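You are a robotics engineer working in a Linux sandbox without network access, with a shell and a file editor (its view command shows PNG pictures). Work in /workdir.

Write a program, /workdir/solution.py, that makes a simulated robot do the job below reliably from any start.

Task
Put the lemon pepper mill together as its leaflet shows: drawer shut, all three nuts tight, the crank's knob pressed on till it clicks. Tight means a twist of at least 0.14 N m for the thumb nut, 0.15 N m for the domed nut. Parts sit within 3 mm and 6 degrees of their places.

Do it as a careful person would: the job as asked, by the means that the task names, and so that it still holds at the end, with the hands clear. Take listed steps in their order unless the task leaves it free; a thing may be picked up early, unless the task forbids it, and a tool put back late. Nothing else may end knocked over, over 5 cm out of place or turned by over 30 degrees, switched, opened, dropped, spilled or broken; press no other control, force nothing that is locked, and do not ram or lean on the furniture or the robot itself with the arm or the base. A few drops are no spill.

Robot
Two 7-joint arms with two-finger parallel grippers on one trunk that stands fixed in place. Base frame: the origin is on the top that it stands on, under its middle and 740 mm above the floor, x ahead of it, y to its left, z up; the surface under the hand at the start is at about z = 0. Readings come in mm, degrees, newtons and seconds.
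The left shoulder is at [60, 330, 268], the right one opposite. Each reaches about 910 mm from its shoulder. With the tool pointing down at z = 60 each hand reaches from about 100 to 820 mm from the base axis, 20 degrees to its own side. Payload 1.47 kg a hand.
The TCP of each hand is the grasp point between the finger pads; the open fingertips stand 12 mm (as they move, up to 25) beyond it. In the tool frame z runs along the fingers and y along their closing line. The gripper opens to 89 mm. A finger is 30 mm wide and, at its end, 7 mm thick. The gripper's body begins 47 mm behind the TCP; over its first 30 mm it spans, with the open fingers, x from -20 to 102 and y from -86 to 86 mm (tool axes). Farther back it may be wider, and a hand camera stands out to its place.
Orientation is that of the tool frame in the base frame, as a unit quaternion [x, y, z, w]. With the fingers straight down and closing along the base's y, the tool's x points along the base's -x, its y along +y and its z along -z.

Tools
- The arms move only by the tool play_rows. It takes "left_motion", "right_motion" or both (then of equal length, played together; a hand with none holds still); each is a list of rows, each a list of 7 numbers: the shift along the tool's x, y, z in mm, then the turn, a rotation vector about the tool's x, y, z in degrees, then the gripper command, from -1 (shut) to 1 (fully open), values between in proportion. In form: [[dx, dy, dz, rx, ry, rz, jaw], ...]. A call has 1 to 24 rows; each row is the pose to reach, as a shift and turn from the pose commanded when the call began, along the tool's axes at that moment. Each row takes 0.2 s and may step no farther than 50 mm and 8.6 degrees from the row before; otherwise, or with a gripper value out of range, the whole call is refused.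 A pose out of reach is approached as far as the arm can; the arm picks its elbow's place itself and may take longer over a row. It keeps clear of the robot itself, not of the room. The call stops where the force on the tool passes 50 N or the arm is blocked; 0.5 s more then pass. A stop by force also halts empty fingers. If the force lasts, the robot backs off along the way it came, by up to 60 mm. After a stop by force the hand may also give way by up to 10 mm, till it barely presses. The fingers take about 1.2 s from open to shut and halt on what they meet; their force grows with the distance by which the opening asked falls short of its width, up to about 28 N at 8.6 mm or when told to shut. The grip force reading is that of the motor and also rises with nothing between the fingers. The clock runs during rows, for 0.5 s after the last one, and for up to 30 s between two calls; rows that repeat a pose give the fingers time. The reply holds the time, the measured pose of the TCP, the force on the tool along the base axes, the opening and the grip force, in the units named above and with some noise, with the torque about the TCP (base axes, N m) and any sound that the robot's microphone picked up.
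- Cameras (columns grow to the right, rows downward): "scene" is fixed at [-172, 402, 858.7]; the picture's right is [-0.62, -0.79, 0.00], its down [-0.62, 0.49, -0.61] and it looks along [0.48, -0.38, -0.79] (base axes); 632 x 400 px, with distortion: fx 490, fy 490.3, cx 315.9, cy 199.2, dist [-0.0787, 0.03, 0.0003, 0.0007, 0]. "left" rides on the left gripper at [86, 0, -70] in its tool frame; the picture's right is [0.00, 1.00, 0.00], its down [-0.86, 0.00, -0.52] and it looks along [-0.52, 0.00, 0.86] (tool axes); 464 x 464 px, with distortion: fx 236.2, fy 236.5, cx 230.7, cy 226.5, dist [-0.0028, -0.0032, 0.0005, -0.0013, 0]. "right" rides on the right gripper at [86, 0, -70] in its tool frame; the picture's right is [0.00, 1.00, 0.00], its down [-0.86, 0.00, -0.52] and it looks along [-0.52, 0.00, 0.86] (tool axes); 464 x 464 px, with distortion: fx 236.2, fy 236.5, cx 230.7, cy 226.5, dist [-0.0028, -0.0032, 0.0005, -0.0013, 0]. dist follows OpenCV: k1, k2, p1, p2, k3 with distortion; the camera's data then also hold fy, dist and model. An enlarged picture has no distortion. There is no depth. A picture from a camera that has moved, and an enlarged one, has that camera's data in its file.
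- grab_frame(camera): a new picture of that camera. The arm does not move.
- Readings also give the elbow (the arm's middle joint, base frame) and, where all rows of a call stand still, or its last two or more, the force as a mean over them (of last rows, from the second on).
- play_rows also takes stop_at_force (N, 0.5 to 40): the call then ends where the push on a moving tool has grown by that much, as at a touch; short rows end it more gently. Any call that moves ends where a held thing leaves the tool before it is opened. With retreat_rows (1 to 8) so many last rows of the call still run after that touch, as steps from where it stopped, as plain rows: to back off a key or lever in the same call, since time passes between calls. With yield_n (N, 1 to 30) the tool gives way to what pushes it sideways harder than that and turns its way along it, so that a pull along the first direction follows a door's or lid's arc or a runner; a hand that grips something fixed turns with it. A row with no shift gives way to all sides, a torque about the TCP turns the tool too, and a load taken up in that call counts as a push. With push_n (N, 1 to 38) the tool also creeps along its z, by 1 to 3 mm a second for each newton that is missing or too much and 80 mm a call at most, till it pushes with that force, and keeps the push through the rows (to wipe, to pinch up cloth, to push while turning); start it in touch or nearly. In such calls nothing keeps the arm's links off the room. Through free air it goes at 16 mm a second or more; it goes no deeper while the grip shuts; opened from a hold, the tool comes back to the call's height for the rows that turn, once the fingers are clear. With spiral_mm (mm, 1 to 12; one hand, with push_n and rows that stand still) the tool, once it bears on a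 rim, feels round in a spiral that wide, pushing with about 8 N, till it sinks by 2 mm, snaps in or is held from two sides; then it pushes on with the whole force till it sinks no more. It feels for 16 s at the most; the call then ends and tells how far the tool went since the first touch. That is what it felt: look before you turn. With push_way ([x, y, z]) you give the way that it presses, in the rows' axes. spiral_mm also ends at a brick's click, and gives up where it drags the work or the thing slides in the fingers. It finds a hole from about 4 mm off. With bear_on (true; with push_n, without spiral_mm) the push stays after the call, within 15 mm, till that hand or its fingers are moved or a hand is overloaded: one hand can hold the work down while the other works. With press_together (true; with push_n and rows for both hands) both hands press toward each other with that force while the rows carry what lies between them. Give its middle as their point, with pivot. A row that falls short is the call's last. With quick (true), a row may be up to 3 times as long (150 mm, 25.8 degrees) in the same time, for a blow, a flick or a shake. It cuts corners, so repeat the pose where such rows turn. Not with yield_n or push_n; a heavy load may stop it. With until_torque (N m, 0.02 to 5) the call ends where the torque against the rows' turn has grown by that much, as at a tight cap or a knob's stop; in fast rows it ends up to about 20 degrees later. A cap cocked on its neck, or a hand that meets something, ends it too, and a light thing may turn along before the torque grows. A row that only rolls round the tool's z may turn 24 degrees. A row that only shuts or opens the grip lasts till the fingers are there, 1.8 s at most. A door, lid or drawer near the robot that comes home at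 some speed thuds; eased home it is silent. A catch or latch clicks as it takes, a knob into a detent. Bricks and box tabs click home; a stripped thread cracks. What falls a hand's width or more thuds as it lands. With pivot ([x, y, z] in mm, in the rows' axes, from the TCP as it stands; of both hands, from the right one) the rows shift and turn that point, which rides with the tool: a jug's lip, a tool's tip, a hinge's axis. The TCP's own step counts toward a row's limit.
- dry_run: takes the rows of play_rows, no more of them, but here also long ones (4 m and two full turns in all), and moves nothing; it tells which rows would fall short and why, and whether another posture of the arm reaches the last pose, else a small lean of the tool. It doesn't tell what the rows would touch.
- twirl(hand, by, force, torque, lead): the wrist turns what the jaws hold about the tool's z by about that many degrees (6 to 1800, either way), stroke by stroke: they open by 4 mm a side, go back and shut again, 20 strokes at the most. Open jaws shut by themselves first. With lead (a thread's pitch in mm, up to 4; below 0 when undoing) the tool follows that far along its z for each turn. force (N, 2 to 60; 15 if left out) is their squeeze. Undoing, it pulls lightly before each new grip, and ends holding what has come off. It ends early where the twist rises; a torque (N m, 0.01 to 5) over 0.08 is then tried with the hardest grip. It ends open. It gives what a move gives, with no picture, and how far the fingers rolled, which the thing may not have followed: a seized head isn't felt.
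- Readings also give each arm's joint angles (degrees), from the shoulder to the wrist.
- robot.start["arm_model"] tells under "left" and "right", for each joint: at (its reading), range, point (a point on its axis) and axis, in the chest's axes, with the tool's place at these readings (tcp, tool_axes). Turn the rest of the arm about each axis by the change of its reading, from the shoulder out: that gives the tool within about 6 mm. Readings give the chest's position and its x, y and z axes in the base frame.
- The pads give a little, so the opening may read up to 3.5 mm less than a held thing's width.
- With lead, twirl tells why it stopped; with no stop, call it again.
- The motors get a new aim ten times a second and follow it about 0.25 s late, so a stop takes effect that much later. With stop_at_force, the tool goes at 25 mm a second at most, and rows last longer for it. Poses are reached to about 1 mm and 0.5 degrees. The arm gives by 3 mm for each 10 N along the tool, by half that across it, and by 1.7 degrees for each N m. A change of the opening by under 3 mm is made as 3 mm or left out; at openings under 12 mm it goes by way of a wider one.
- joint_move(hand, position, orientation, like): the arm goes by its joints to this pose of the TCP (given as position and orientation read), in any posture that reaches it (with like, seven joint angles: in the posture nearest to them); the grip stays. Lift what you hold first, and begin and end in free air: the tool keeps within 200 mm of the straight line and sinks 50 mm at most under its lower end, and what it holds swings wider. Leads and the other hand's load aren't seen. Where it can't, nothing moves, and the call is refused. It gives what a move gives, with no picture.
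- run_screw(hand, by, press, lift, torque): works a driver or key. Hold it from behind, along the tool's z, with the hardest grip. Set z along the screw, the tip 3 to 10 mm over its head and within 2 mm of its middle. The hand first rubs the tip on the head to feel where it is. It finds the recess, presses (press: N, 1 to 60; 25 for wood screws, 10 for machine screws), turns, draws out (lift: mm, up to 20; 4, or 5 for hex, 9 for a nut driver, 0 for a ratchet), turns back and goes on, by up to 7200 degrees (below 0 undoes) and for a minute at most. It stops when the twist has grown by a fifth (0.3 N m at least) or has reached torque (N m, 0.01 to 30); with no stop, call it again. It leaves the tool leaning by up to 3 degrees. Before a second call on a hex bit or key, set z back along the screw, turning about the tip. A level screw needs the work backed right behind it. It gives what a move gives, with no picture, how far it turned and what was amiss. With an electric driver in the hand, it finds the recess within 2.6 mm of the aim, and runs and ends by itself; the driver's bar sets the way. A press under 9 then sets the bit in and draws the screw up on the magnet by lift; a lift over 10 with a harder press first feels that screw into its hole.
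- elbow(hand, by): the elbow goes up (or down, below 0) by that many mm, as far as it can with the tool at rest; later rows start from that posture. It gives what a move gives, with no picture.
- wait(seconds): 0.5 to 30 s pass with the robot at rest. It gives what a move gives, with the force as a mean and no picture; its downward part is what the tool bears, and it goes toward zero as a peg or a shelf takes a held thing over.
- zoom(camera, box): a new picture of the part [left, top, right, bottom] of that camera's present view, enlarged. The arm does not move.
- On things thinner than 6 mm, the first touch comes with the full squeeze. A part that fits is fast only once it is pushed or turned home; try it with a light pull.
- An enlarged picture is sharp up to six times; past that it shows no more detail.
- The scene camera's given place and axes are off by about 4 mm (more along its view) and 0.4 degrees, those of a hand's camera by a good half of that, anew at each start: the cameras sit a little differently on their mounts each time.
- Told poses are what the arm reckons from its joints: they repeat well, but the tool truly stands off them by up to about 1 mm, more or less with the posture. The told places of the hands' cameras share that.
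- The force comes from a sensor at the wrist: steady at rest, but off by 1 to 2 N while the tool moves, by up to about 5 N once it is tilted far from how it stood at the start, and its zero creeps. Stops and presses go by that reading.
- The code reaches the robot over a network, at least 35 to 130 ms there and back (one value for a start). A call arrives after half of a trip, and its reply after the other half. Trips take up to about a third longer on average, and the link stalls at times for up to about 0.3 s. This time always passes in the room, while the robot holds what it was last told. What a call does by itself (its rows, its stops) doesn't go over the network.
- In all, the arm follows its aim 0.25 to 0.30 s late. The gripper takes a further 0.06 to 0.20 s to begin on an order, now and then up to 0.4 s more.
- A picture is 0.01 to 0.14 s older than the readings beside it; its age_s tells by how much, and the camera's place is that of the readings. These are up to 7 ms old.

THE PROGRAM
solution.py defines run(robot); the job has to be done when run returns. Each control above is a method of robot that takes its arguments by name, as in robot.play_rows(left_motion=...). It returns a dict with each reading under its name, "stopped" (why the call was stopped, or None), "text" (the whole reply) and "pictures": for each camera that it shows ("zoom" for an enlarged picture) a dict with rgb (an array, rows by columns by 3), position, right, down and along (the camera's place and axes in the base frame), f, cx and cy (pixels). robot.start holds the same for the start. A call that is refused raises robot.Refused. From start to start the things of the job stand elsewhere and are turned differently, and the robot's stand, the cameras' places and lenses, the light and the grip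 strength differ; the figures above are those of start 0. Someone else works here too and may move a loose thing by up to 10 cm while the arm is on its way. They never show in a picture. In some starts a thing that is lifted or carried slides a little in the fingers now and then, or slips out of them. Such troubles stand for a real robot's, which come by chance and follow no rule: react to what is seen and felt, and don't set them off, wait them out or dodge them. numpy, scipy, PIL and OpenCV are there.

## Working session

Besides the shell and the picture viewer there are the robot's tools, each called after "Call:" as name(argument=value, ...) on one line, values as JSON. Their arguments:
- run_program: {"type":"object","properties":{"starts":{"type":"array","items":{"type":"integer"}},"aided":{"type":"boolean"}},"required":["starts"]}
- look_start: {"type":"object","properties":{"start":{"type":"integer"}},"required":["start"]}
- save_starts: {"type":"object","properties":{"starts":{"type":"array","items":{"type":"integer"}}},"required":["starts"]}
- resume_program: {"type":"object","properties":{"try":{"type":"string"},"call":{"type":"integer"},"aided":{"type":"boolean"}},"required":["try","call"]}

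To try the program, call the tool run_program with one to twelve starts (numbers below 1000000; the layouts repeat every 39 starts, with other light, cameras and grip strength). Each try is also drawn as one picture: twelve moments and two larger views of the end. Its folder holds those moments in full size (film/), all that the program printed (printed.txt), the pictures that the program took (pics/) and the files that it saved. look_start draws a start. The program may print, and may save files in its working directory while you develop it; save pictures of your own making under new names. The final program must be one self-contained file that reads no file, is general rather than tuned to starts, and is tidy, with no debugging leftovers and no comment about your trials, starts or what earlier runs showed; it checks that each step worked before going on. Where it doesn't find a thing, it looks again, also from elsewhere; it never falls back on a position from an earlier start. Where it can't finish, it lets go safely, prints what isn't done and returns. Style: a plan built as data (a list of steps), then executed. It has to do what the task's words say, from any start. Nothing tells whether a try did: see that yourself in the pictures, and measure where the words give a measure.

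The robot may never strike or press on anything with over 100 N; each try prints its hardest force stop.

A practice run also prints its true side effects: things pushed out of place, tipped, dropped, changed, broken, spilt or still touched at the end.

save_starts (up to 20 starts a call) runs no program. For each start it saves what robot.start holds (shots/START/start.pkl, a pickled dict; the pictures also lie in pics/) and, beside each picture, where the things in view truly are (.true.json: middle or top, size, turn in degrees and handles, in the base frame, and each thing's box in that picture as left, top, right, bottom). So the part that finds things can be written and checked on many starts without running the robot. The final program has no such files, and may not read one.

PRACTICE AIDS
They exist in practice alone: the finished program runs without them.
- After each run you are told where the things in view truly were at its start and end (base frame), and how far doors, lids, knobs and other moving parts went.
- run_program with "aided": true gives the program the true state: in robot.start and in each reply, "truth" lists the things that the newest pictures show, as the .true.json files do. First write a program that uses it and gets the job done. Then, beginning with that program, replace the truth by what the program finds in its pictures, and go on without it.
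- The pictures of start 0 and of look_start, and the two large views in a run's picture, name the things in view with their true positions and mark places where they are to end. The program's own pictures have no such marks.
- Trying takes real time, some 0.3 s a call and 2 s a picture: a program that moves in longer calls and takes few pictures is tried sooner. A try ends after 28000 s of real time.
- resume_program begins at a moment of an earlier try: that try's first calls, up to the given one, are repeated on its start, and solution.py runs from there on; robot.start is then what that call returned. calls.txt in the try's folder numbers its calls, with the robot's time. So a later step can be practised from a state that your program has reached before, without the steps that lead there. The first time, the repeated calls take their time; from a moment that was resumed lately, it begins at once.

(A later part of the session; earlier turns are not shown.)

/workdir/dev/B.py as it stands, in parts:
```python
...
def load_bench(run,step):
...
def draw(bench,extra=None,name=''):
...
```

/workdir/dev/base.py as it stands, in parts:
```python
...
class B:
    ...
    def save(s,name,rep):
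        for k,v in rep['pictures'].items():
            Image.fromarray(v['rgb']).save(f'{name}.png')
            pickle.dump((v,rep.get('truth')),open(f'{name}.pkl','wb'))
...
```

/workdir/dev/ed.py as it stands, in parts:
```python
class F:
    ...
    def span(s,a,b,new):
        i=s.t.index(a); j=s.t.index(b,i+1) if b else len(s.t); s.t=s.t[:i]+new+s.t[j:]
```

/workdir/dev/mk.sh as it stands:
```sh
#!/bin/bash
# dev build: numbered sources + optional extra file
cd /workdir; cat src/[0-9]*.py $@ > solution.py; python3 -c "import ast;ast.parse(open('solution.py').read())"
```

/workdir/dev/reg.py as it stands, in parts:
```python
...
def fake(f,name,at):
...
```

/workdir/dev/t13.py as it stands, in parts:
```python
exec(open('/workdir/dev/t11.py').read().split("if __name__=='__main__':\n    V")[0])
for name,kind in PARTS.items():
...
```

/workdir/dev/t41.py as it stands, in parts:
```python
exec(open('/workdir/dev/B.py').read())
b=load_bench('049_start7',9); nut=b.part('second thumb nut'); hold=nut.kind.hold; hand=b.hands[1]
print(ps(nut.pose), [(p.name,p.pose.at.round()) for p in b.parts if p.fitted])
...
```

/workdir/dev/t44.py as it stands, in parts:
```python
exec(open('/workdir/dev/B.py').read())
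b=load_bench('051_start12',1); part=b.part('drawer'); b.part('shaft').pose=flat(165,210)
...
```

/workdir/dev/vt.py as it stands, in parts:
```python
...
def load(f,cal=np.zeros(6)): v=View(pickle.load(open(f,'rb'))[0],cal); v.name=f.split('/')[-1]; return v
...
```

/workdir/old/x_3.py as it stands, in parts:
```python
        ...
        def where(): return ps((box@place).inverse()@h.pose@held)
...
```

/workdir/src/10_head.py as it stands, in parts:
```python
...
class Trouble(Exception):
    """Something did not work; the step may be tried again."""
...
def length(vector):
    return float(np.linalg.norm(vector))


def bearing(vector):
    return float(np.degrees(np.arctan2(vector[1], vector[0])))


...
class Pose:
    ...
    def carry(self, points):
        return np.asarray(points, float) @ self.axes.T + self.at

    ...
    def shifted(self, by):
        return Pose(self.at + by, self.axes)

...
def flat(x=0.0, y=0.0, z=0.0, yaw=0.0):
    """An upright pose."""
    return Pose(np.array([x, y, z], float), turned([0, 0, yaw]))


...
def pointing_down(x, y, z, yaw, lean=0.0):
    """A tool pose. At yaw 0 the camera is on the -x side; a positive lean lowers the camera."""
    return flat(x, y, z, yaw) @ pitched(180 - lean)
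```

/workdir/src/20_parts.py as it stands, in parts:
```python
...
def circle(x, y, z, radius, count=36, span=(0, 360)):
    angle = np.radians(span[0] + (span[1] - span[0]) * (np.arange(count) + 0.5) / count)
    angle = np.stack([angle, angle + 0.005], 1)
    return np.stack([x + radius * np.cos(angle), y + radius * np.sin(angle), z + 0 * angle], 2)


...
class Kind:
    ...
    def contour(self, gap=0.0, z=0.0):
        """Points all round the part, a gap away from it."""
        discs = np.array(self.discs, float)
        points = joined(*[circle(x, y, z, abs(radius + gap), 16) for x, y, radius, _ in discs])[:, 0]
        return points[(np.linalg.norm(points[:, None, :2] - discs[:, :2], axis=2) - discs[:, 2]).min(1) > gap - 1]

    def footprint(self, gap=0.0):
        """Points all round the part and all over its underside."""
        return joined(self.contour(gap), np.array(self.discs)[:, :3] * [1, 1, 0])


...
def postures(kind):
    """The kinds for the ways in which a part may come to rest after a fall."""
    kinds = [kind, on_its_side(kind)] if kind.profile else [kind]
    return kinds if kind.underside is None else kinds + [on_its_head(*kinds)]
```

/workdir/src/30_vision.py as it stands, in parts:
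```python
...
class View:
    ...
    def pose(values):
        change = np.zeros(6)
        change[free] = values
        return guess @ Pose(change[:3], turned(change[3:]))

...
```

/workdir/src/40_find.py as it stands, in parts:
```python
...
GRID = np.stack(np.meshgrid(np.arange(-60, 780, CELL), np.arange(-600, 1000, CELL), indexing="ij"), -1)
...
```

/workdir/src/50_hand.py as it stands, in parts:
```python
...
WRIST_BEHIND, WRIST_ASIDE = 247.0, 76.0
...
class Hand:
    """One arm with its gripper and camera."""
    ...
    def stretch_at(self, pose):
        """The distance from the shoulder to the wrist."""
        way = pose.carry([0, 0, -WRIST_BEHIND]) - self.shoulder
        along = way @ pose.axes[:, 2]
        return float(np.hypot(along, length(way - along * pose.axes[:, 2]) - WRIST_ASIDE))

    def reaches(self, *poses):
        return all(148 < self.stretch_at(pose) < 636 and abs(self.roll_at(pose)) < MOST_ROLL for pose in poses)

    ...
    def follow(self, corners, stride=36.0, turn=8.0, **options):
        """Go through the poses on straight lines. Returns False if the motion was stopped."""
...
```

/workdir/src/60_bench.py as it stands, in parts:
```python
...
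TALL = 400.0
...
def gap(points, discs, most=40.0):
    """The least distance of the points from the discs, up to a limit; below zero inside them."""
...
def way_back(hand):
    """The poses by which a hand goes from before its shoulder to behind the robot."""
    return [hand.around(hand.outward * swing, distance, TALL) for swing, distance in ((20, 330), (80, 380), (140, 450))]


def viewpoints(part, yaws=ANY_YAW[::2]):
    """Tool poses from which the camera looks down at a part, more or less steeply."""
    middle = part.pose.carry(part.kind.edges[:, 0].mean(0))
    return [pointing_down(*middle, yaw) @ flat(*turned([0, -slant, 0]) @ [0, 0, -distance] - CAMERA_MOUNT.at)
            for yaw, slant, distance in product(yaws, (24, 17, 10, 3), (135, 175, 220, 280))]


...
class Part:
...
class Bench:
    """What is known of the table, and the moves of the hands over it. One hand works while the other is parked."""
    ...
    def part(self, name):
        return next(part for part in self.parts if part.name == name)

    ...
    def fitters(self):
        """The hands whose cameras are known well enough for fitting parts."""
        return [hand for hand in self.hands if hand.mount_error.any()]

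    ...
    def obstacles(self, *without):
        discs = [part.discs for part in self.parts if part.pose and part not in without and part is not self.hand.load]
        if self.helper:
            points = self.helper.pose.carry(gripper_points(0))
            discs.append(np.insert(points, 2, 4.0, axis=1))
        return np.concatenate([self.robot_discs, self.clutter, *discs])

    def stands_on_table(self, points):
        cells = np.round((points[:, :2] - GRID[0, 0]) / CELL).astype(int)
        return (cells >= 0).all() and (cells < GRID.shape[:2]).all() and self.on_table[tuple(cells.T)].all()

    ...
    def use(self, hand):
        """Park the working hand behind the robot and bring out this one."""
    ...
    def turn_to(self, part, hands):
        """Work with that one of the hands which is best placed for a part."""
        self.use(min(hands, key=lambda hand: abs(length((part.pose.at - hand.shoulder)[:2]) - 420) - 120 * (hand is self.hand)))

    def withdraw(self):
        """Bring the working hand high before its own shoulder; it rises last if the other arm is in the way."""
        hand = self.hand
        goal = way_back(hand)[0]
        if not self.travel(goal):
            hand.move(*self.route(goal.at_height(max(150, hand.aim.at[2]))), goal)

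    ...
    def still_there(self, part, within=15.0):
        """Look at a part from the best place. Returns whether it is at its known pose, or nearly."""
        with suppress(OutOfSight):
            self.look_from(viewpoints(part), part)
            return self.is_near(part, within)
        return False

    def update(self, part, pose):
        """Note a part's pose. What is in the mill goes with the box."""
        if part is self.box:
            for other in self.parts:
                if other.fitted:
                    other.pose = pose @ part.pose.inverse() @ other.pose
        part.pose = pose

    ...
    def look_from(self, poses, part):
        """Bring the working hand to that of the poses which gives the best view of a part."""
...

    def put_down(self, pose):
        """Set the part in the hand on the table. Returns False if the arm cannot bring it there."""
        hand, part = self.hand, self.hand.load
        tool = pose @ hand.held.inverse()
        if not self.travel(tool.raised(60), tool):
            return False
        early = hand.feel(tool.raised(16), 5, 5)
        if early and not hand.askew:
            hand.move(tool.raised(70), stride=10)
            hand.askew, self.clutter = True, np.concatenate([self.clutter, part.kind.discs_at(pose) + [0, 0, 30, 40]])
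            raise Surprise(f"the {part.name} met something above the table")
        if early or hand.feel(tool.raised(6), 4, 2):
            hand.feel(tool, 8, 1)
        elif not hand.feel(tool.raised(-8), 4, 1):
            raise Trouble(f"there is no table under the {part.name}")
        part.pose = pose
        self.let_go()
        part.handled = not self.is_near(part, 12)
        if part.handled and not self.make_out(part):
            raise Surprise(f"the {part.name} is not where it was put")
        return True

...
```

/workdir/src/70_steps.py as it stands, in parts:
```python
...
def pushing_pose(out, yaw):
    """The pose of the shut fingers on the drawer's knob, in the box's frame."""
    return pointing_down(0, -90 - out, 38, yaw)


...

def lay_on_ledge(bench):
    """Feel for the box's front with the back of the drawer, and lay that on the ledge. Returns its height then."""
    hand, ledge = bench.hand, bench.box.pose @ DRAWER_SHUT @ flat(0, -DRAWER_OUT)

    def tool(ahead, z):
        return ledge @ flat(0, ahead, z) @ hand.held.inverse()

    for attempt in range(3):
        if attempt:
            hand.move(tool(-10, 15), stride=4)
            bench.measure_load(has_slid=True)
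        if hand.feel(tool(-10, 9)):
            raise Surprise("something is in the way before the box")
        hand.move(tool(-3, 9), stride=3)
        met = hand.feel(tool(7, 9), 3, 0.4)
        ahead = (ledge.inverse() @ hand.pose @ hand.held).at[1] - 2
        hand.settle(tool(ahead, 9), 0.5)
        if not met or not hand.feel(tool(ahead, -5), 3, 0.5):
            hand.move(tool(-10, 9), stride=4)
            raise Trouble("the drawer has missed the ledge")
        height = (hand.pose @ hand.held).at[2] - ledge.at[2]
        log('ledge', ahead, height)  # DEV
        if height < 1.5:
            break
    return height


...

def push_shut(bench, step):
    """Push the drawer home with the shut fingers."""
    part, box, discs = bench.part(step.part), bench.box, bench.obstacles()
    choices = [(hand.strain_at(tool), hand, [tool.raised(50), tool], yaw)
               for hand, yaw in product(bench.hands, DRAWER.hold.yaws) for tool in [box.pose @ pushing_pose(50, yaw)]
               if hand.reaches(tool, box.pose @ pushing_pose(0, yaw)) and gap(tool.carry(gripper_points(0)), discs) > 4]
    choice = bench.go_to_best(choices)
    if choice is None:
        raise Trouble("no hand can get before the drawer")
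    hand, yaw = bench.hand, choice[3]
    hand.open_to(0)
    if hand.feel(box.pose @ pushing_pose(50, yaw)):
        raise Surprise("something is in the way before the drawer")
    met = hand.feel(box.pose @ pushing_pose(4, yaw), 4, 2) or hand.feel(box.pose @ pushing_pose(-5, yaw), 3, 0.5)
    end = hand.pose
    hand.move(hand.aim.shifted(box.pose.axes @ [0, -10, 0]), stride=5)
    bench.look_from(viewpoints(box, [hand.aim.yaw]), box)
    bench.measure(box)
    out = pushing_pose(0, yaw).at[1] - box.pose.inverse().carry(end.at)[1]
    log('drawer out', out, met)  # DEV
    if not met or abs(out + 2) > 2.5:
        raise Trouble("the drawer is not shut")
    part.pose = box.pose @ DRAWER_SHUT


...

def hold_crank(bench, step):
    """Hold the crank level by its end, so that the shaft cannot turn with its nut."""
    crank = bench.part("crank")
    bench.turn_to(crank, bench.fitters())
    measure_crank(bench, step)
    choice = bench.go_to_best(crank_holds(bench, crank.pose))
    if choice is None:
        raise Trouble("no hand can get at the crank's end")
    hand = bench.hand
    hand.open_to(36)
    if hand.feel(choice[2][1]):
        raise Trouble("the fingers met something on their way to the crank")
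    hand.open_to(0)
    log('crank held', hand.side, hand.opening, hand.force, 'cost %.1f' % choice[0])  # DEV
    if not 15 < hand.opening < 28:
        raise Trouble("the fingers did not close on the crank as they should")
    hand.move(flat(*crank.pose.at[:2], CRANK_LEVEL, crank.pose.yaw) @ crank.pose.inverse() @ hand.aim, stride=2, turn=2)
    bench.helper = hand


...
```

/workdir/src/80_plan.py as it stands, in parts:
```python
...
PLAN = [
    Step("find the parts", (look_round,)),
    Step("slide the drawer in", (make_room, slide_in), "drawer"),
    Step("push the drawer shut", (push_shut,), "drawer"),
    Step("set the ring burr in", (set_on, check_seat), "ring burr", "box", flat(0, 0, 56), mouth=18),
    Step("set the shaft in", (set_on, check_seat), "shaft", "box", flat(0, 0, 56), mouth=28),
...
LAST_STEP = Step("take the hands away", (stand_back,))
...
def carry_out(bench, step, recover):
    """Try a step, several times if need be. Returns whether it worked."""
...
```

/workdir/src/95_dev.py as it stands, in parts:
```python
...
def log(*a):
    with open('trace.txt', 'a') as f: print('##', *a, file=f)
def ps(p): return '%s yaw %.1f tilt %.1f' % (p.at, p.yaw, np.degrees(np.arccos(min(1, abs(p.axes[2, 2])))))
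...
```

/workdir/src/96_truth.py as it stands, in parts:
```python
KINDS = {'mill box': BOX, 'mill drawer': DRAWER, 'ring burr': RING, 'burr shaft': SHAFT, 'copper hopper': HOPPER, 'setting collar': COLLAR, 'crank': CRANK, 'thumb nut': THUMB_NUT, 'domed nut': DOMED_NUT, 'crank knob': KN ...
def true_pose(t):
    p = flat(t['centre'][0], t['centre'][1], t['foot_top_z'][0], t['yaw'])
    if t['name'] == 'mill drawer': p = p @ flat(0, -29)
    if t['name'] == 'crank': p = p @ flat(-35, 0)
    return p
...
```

```bash
cd /workdir; cat > dev/fake.py <<'EOF'
# kinematic stand-in for the robot: finds dead ends of the planning. usage: fake.py first last mode
exec(open('/workdir/dev/B.py').read())
import json,time,builtins
def frames():
    f=sys._getframe(2); out={}
    while f: out.setdefault(f.f_code.co_name,f.f_locals); f=f.f_back
    return out
def blocked(h,pose):
    w=pose.carry([0,0,-WRIST_BEHIND]); o=h.shoulder*[1,-1,1]
    if not 140<h.stretch_at(pose)<650: return 'reach'
    for z in (-100,-180,-260):
        p=pose.carry([0,0,z])
        if length((p-o)[:2])<(160 if p[2]>480 else 135): return 'other arm'
        if length(p[:2])<85: return 'post'
    a,b=h.shoulder[:2],w[:2]; t=np.clip(-a@(b-a)/((b-a)@(b-a)),0,1)
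    if length(a+t*(b-a))<80: return 'post'
def play(h,poses,**o):
    for p in poses:
        if blocked(h,p): break
        h.pose=p
    h.aim=poses[-1]; h.stopped=None; h.text='snap' if 'push_n' in o else ''
def feel(h,pose,force=4,stride=4):
    fr=frames(); who=list(fr)[0]; L=fr[who]; met=False
    if who=='put_down' and stride==1: met,pose=True,L['tool']
    if who=='push_shut' and stride==.5: met,pose=True,L['box'].pose@pushing_pose(-2,L['yaw'])
    if who=='set_on' and 'attempt' in L: met,pose=True,L['tool'](0)
    if who=='lay_on_ledge' and stride<1: met,pose=True,L['tool'](0,9 if stride==.4 else 0)
    h.follow([pose]); return met
def open_to(h,o):
    fr=frames(); who=list(fr)[0]; L=fr[who]
    if o==0: o={'take':lambda:L['grasp'].hold.width,'grip':lambda:L['nut'].kind.hold.width-1,'hold_crank':lambda:20}.get(who,lambda:0)()
    h.opening=min(o,89)
def swing(h,pose): h.pose=h.aim=pose; STAT['swings']+=1
Hand.play,Hand.feel,Hand.open_to,Hand.swing=play,feel,open_to,swing
Hand.rest=lambda h,s=0:None
Hand.can_follow=lambda h,poses:not any(blocked(h,p) for p in poses)
def noise(b,part):
    if part is not b.hand.load: b.update(part,(part.pose@flat(*rng.normal(0,.35,2)))) if not part.fitted else None
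    return 0
Bench.measure=lambda b,part,reach=5:noise(b,part)
Bench.make_out=lambda b,p:look(b,p)
def look(b,part):
    upright=part.kind.upright; size=max(np.abs(k.contour()).max() for k in postures(upright))
    spot=Part(part.name,replace(upright,edges=circle(0,0,.7*upright.height,size)),part.pose); b.turn_to(spot,b.hands); b.look_from(viewpoints(spot),spot); return True
def free_spot(b,part,at,r,floor=0):
    for _ in range(300):
        p=flat(*at[:2]+rng.uniform(-r,r,2),0,rng.uniform(0,360)); P=p.carry(part.kind.footprint())
        if gap(P,b.obstacles(part))>(3 if DROP else 15) and b.stands_on_table(P) and 0<p.at[0]<560: return p
def measure_load(b,has_slid=False):
    h=b.hand; part=h.load
    if DROP and rng.random()<.25:
        start=FROM[0]; k=postures(part.kind); part.kind=k[rng.integers(len(k))]
        part.pose=free_spot(b,part,start+(h.pose.at-start)*rng.random(),60) or free_spot(b,part,start,200)
        EV.append('drop %s %d %s'%(part.name,k.index(part.kind),part.pose.at[:2].round())); h.opening=0
        raise Trouble('fell')
Bench.measure_load=measure_load
FROM=[None]; _take=Bench.take
def take(b,part,offers):
    FROM[0]=part.pose.at; ok=_take(b,part,offers); STAT['takes']+=ok; return ok
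Bench.take=take
def take_stock(b):
    b.turn_to(b.box,b.fitters()); b.still_there(b.box)
    for h in b.hands: b.use(h); h.opening=89
    b.in_doubt=False
Bench.take_stock=take_stock
def stroke(*a): return True
def wrench(*a): return [.3,.3]
def fit_crank(bench):
    crank=bench.part('crank'); yaws=[crank.pose.yaw+t for t in range(0,360,45)]
    for side in (-50,50):
        bench.look_from([p.shifted(side*crank.pose.axes[:,1]) for p in viewpoints(crank,yaws)],crank); yaws=[bench.hand.aim.yaw]
    return True
def layout(s):
    T={}
    for f in glob.glob('/workdir/shots/%d/pics/*.true.json'%s):
        d=json.load(open(f))
        for t in (d if isinstance(d,list) else d.get('things',d)): T[(t['name'],tuple(t['centre']))]=t
    T=list(T.values()); g=[t for t in T if t['name']=='juice glass'][0]['centre']
    b=load_bench('049_start7',1); dx,dy=g[0]-350,g[1]-90
    b.clutter=b.clutter[(b.clutter[:,1]<200)]+[dx,dy,0,0]
    lf=[t['centre'] for t in T if t['name']=='leaflet' and t['centre'][1]>g[1]] or [(609+dx,500+dy)]
    b.clutter=np.concatenate([b.clutter,[(lf[0][0]-82+x,lf[0][1]+y,6.5,min(270,12+1.8*x)) for x in range(0,240,9) for y in range(-215,216,9)]])
    b.on_table=(GRID[...,0]>-55)&(GRID[...,0]<640+dx)&(GRID[...,1]<g[1]+880)&(GRID[...,1]>-590)&(GRID[...,1]<990)
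    for p in b.parts: p.pose=None
    for t in T:
        p=[p for p in b.parts if p.kind is KINDS.get(t['name']) and not p.pose]
        if p: p[0].pose=true_pose(t)
    box=b.box.pose
    for p in b.parts:
        if not p.pose: p.pose=free_spot(b,p,box.at+[0,200,0],150)
    for h in b.hands:
        h.pose=h.aim=way_back(h)[2]; h.force=np.zeros(3)
        h.mount_error=np.ones(6)*h.reaches(*[pointing_down(*box.at[:2], z, bearing(box.at - h.shoulder) - 180 - roll) @ flat(aside) for roll, z, aside in ((-110, 160, 0), (-40, 230, -20), (30, 150, 30), (110, 190, -10))])
    b.hand=None; b.use(b.hands[1]); return b
def trial(seed,mode):
    global rng,DROP,EV,STAT,B
    rng=np.random.default_rng(seed); DROP=False; EV=[]; STAT=dict(swings=0,takes=0); B=b=layout(seed%39); t0=time.time()
    when=rng.integers(1,13) if mode>=1 else -1
    if not b.fitters(): return builtins.print(seed,'NO FITTERS')
    for n,step in enumerate(PLAN):
        if n==0: continue
        if n==when:
            p=b.part(step.part); DROP=False
            if not p.fitted: p.pose=free_spot(b,p,p.pose.at,70) or p.pose; EV.append('moved %s %s'%(p.name,p.pose.at[:2].round()))
        DROP=mode>=2
        if not carry_out(b,step,b.recover): return builtins.print(seed,'FAIL',step.what,list(dict.fromkeys(EV))[-5:],flush=True)
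    carry_out(b,LAST_STEP,b.free_hands)
    builtins.print(seed,'ok',STAT['takes'],STAT['swings']//4,'%.0fs'%(time.time()-t0),[e for e in EV if e.startswith('Try') and 'fell.' not in e] or '',flush=True)
def print(*a): EV.append(' '.join(map(str,a))) if not VERBOSE else builtins.print(*a)
if __name__=='__main__':
    VERBOSE=len(sys.argv)>4
    for seed in range(int(sys.argv[1]),int(sys.argv[2])): trial(seed,int(sys.argv[3]))
EOF
export OMP_NUM_THREADS=1 OPENBLAS_NUM_THREADS=1; (timeout 280 python3 dev/fake.py 0 20 1 > /tmp/f1.txt 2>&1 & timeout 280 python3 dev/fake.py 20 39 1 > /tmp/f2.txt 2>&1; wait); cat /tmp/f1.txt /tmp/f2.txt | cut -c1-400
```

```text
0 FAIL press the knob on ['moved crank [376. -41.]', 'Trying to press the knob on: the knob has not clicked.']
1 FAIL press the knob on ['moved first thumb nut [ 297. -130.]', 'Trying to press the knob on: the knob has not clicked.']
2 FAIL press the knob on ['moved crank [ 187. -103.]', 'Trying to press the knob on: the knob has not clicked.']
3 FAIL press the knob on ['moved collar [467. 259.]', 'Trying to press the knob on: the knob has not clicked.']
4 FAIL press the knob on ['Trying to press the knob on: the knob has not clicked.']
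5 FAIL press the knob on ['Trying to press the knob on: the knob has not clicked.']
6 FAIL press the knob on ['moved first thumb nut [206. 204.]', 'Trying to press the knob on: the knob has not clicked.']
7 FAIL press the knob on ['moved domed nut [ 54. 500.]', 'Trying to press the knob on: the knob has not clicked.']
20 FAIL press the knob on ['moved crank [413. 119.]', 'Trying to press the knob on: the knob has not clicked.']
21 FAIL press the knob on ['moved shaft [386. 345.]', 'Trying to set the knob on: the knob cannot be taken in the way that is needed.', 'Trying to press the knob on: the knob has not clicked.']
22 FAIL press the knob on ['moved second thumb nut [285.  65.]', 'Trying to press the knob on: the knob has not clicked.']
23 FAIL press the knob on ['moved drawer [166. 171.]', 'Trying to press the knob on: the knob has not clicked.']
24 FAIL press the knob on ['moved hopper [359. 619.]', 'Trying to press the knob on: the knob has not clicked.']
25 FAIL press the knob on ['moved ring burr [159. 163.]', 'Trying to press the knob on: the knob has not clicked.']
26 FAIL press the knob on ['moved crank [157. -35.]', 'Trying to press the knob on: the knob has not clicked.']
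```

```bash
cd /workdir; sed -i "s/^    h.follow(\[pose\]); return met/    h.follow([pose]); return met or who=='press_on'/" dev/fake.py; export OMP_NUM_THREADS=1 OPENBLAS_NUM_THREADS=1; python3 -m cProfile -s tottime dev/fake.py 21 22 1 2>&1 | head -16 | cut -c1-200
```

```text
21 ok 14 5 50s ['Trying to set the knob on: the knob cannot be taken in the way that is needed.']
         2087575 function calls (2071865 primitive calls) in 50.259 seconds

   Ordered by: internal time

   ncalls  tottime  percall  cumtime  percall filename:lineno(function)
     1422   36.987    0.026   37.985    0.027 <string>:907(rise_over)
     3513    8.742    0.002    9.226    0.003 <string>:896(gap)
    35054    1.481    0.000    1.481    0.000 {method 'reduce' of 'numpy.ufunc' objects}
    67245    0.306    0.000    0.339    0.000 <string>:68(carry)
     1055    0.154    0.000    0.357    0.000 <string>:1238(hidden)
    21498    0.129    0.000    0.129    0.000 {Rodrigues}
    56578    0.120    0.000    0.120    0.000 <string>:42(bearing)
        6    0.110    0.018    0.390    0.065 <string>:1379(free_places)
    40581    0.094    0.000    0.169    0.000 _linalg.py:2623(norm)
    12072    0.079    0.000    0.207    0.000 <string>:740(stretch_at)
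```

```bash
cd /workdir; cat > /tmp/e9.py <<'EOF'
import sys; sys.path.insert(0,'dev'); from ed import F
with F('60') as f:
    f.span('def gap(','@dataclass(frozen=True, eq=False)\nclass Grasp','''def discs_about(points, discs, margin):
    """Those discs that come within a margin of the rectangle round the points."""
    reach = discs[:, 2:3] + margin
    return discs[((discs[:, :2] + reach > points[:, :2].min(0, initial=1e6))
                  & (discs[:, :2] - reach < points[:, :2].max(0, initial=-1e6))).all(1)]


def gap(points, discs, most=40.0):
    """The least distance of the points from the discs, up to a limit; below zero inside them."""
    for _ in range(2):
        points = points[points[:, 2] < discs[:, 3].max(initial=0) + most]
        discs = discs_about(points, discs, most)
    beside = np.hypot(points[:, :1] - discs[:, 0], points[:, 1:2] - discs[:, 1]) - discs[:, 2]
    above = points[:, 2:] - discs[:, 3]
    return float(np.where((beside > 0) & (above > 0), np.hypot(beside, above), np.maximum(beside, above)).min(initial=most))


def rise_over(points, discs):
    """How far the points have to rise to pass well over the table and the discs."""
    discs = discs_about(points, discs[discs[:, 3] < TALL], 30)
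    near = np.hypot(points[:, :1] - discs[:, 0], points[:, 1:2] - discs[:, 1]) < discs[:, 2] + 30
    return float((np.where(near, discs[:, 3], 0).max(1, initial=0) - points[:, 2]).max() + 20)


''')
EOF
python3 /tmp/e9.py && dev/mk.sh; export OMP_NUM_THREADS=1 OPENBLAS_NUM_THREADS=1; (timeout 240 python3 dev/fake.py 15 27 1 > /tmp/f1.txt 2>&1 & timeout 240 python3 dev/fake.py 27 41 1 > /tmp/f2.txt 2>&1; wait); cat /tmp/f1.txt /tmp/f2.txt | cut -c1-400
```

```text
15 FAIL slide the drawer in ['Trying to slide the drawer in: the drawer cannot be taken in the way that is needed.']
16 ok 12 5 4s 
17 ok 11 5 4s 
18 ok 13 4 4s 
19 ok 10 3 3s 
20 ok 13 3 44s 
21 ok 14 5 7s ['Trying to set the knob on: the knob cannot be taken in the way that is needed.']
22 ok 13 3 26s 
23 ok 11 3 4s 
24 ok 14 7 38s 
25 ok 12 7 4s 
26 ok 11 5 4s 
27 ok 15 5 66s 
28 ok 13 4 4s 
29 ok 10 5 3s 
30 ok 13 9 4s 
31 FAIL set the second thumb nut on ['Trying to set the second thumb nut on: no hand can get at the second thumb nut.']
32 ok 13 5 3s 
33 ok 16 7 7s ['Trying to set the first thumb nut on: the right arm fell short of its pose.']
34 ok 11 3 4s 
35 ok 13 6 5s 
36 ok 11 4 3s 
37 ok 11 4 3s 
38 ok 16 7 4s 
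39 ok 12 5 4s 
40 ok 12 1 4s 
```

```bash
cd /workdir; export OMP_NUM_THREADS=1 OPENBLAS_NUM_THREADS=1; cat > dev/fv.py <<'EOF'
exec(open('/workdir/dev/fake.py').read().split("if __name__")[0])
from PIL import Image
ims=[]
_pd=Bench.put_down
def pd(b,pose):
    n=b.hand.load.name; ok=_pd(b,pose)
    if ok: log('put',n,ps(pose))
    return ok
Bench.put_down=pd
for s in sys.argv[2:]:
    VERBOSE=True; builtins.print('=====',s); trial(int(s),int(sys.argv[1])); ims.append(draw(B)[1])
Image.fromarray(np.concatenate(ims)).resize((900,560*len(ims))).save('/workdir/dev/m.png')
EOF
python3 dev/fv.py 1 15 31 | grep -v "ledge\|slide [0-9]\|height\|drawer out" | uniq -c | cut -c1-150 | head -70
```

```text
      1 ===== 15
      1 ## site [347. 101.   0.] yaw -84.0 tilt 0.0 from [347. 101.   0.] yaw -84.0 tilt 0.0 90 ['crank']
      1 ## take crank left (42, 0) lean 0 cost 3.5
      1 ## put crank [ 210. -150.    0.] yaw 109.0 tilt 0.0
      1 ## take drawer right (0, 42) lean 15 cost 4.2
      1 ## put drawer [ 90. 180.   0.] yaw 96.0 tilt 0.0
      1 Trying to slide the drawer in: the drawer cannot be taken in the way that is needed.
      1 ## TROUBLE slide the drawer in the drawer cannot be taken in the way that is needed
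      1 ## site [347. 101.   0.] yaw -84.0 tilt 0.0 from [347. 101.   0.] yaw -84.0 tilt 0.0 90 []
      1 ## take drawer right (0, 42) lean -15 cost 4.7
      1 ## put drawer [ 90. 180.   0.] yaw 96.0 tilt 0.0
      1 Trying to slide the drawer in: the drawer cannot be taken in the way that is needed.
      1 ## TROUBLE slide the drawer in the drawer cannot be taken in the way that is needed
      1 ## site [347. 101.   0.] yaw -84.0 tilt 0.0 from [347. 101.   0.] yaw -84.0 tilt 0.0 90 []
      1 ## take drawer right (0, 42) lean 15 cost 4.4
      1 ## put drawer [ 90. 180.   0.] yaw 96.0 tilt 0.0
      1 Trying to slide the drawer in: the drawer cannot be taken in the way that is needed.
      1 ## TROUBLE slide the drawer in the drawer cannot be taken in the way that is needed
      1 ## site [347. 101.   0.] yaw -84.0 tilt 0.0 from [347. 101.   0.] yaw -84.0 tilt 0.0 90 []
      1 ## take drawer right (0, 42) lean -15 cost 4.6
      1 ## put drawer [ 90. 180.   0.] yaw 96.0 tilt 0.0
      1 Trying to slide the drawer in: the drawer cannot be taken in the way that is needed.
      1 ## TROUBLE slide the drawer in the drawer cannot be taken in the way that is needed
      1 ## site [347. 101.   0.] yaw -84.0 tilt 0.0 from [347. 101.   0.] yaw -84.0 tilt 0.0 90 []
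      1 ## take drawer right (0, 42) lean 15 cost 4.3
      1 ## put drawer [ 90. 180.   0.] yaw 96.0 tilt 0.0
      1 Trying to slide the drawer in: the drawer cannot be taken in the way that is needed.
      1 ## TROUBLE slide the drawer in the drawer cannot be taken in the way that is needed
      1 ## site [347. 101.   0.] yaw -84.0 tilt 0.0 from [347. 101.   0.] yaw -84.0 tilt 0.0 90 []
      1 ## take drawer right (0, 42) lean -15 cost 4.7
      1 ## put drawer [ 90. 180.   0.] yaw 96.0 tilt 0.0
      1 Trying to slide the drawer in: the drawer cannot be taken in the way that is needed.
      1 ## TROUBLE slide the drawer in the drawer cannot be taken in the way that is needed
      1 ## site [347. 101.   0.] yaw -84.0 tilt 0.0 from [347. 101.   0.] yaw -84.0 tilt 0.0 90 []
      1 ## take drawer right (0, 42) lean 15 cost 4.4
      1 ## put drawer [ 90. 180.   0.] yaw 96.0 tilt 0.0
      1 Trying to slide the drawer in: the drawer cannot be taken in the way that is needed.
      1 ## TROUBLE slide the drawer in the drawer cannot be taken in the way that is needed
      1 ## site [347. 101.   0.] yaw -84.0 tilt 0.0 from [347. 101.   0.] yaw -84.0 tilt 0.0 90 []
      1 ## take drawer right (0, 42) lean -15 cost 4.7
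      1 ## put drawer [ 90. 180.   0.] yaw 96.0 tilt 0.0
      1 Trying to slide the drawer in: the drawer cannot be taken in the way that is needed.
      1 ## TROUBLE slide the drawer in the drawer cannot be taken in the way that is needed
      1 15 FAIL slide the drawer in []
      1 ===== 31
      1 ## site [272.  81.   0.] yaw 35.0 tilt 0.0 from [212.  81.   0.] yaw 5.0 tilt 0.0 90 []
      1 ## take box left (0, 36) lean 0 cost 2.0
      1 ## put box [272.  81.   0.] yaw 35.0 tilt 0.0
      1 ## take drawer right (0, 19) lean 0 cost 8.5
      1 ## take ring burr right (0, 0) lean 0 cost 2.3
      1 ## take shaft right (0, 0) lean 0 cost 2.3
      1 ## take hopper left (0, 0) lean 0 cost 1.5
      1 ## take first thumb nut left (0, 0) lean 0 cost 1.3
      1 Trying to set the second thumb nut on: no hand can get at the second thumb nut.
      1 ## TROUBLE set the second thumb nut on no hand can get at the second thumb nut
      1 Trying to set the second thumb nut on: no hand can get at the second thumb nut.
      1 ## TROUBLE set the second thumb nut on no hand can get at the second thumb nut
      1 Trying to set the second thumb nut on: no hand can get at the second thumb nut.
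      1 ## TROUBLE set the second thumb nut on no hand can get at the second thumb nut
      1 Trying to set the second thumb nut on: no hand can get at the second thumb nut.
      1 ## TROUBLE set the second thumb nut on no hand can get at the second thumb nut
      1 Trying to set the second thumb nut on: no hand can get at the second thumb nut.
      1 ## TROUBLE set the second thumb nut on no hand can get at the second thumb nut
      1 Trying to set the second thumb nut on: no hand can get at the second thumb nut.
      1 ## TROUBLE set the second thumb nut on no hand can get at the second thumb nut
      1 Trying to set the second thumb nut on: no hand can get at the second thumb nut.
      1 ## TROUBLE set the second thumb nut on no hand can get at the second thumb nut
      1 Trying to set the second thumb nut on: no hand can get at the second thumb nut.
      1 ## TROUBLE set the second thumb nut on no hand can get at the second thumb nut
      1 31 FAIL set the second thumb nut on []
```

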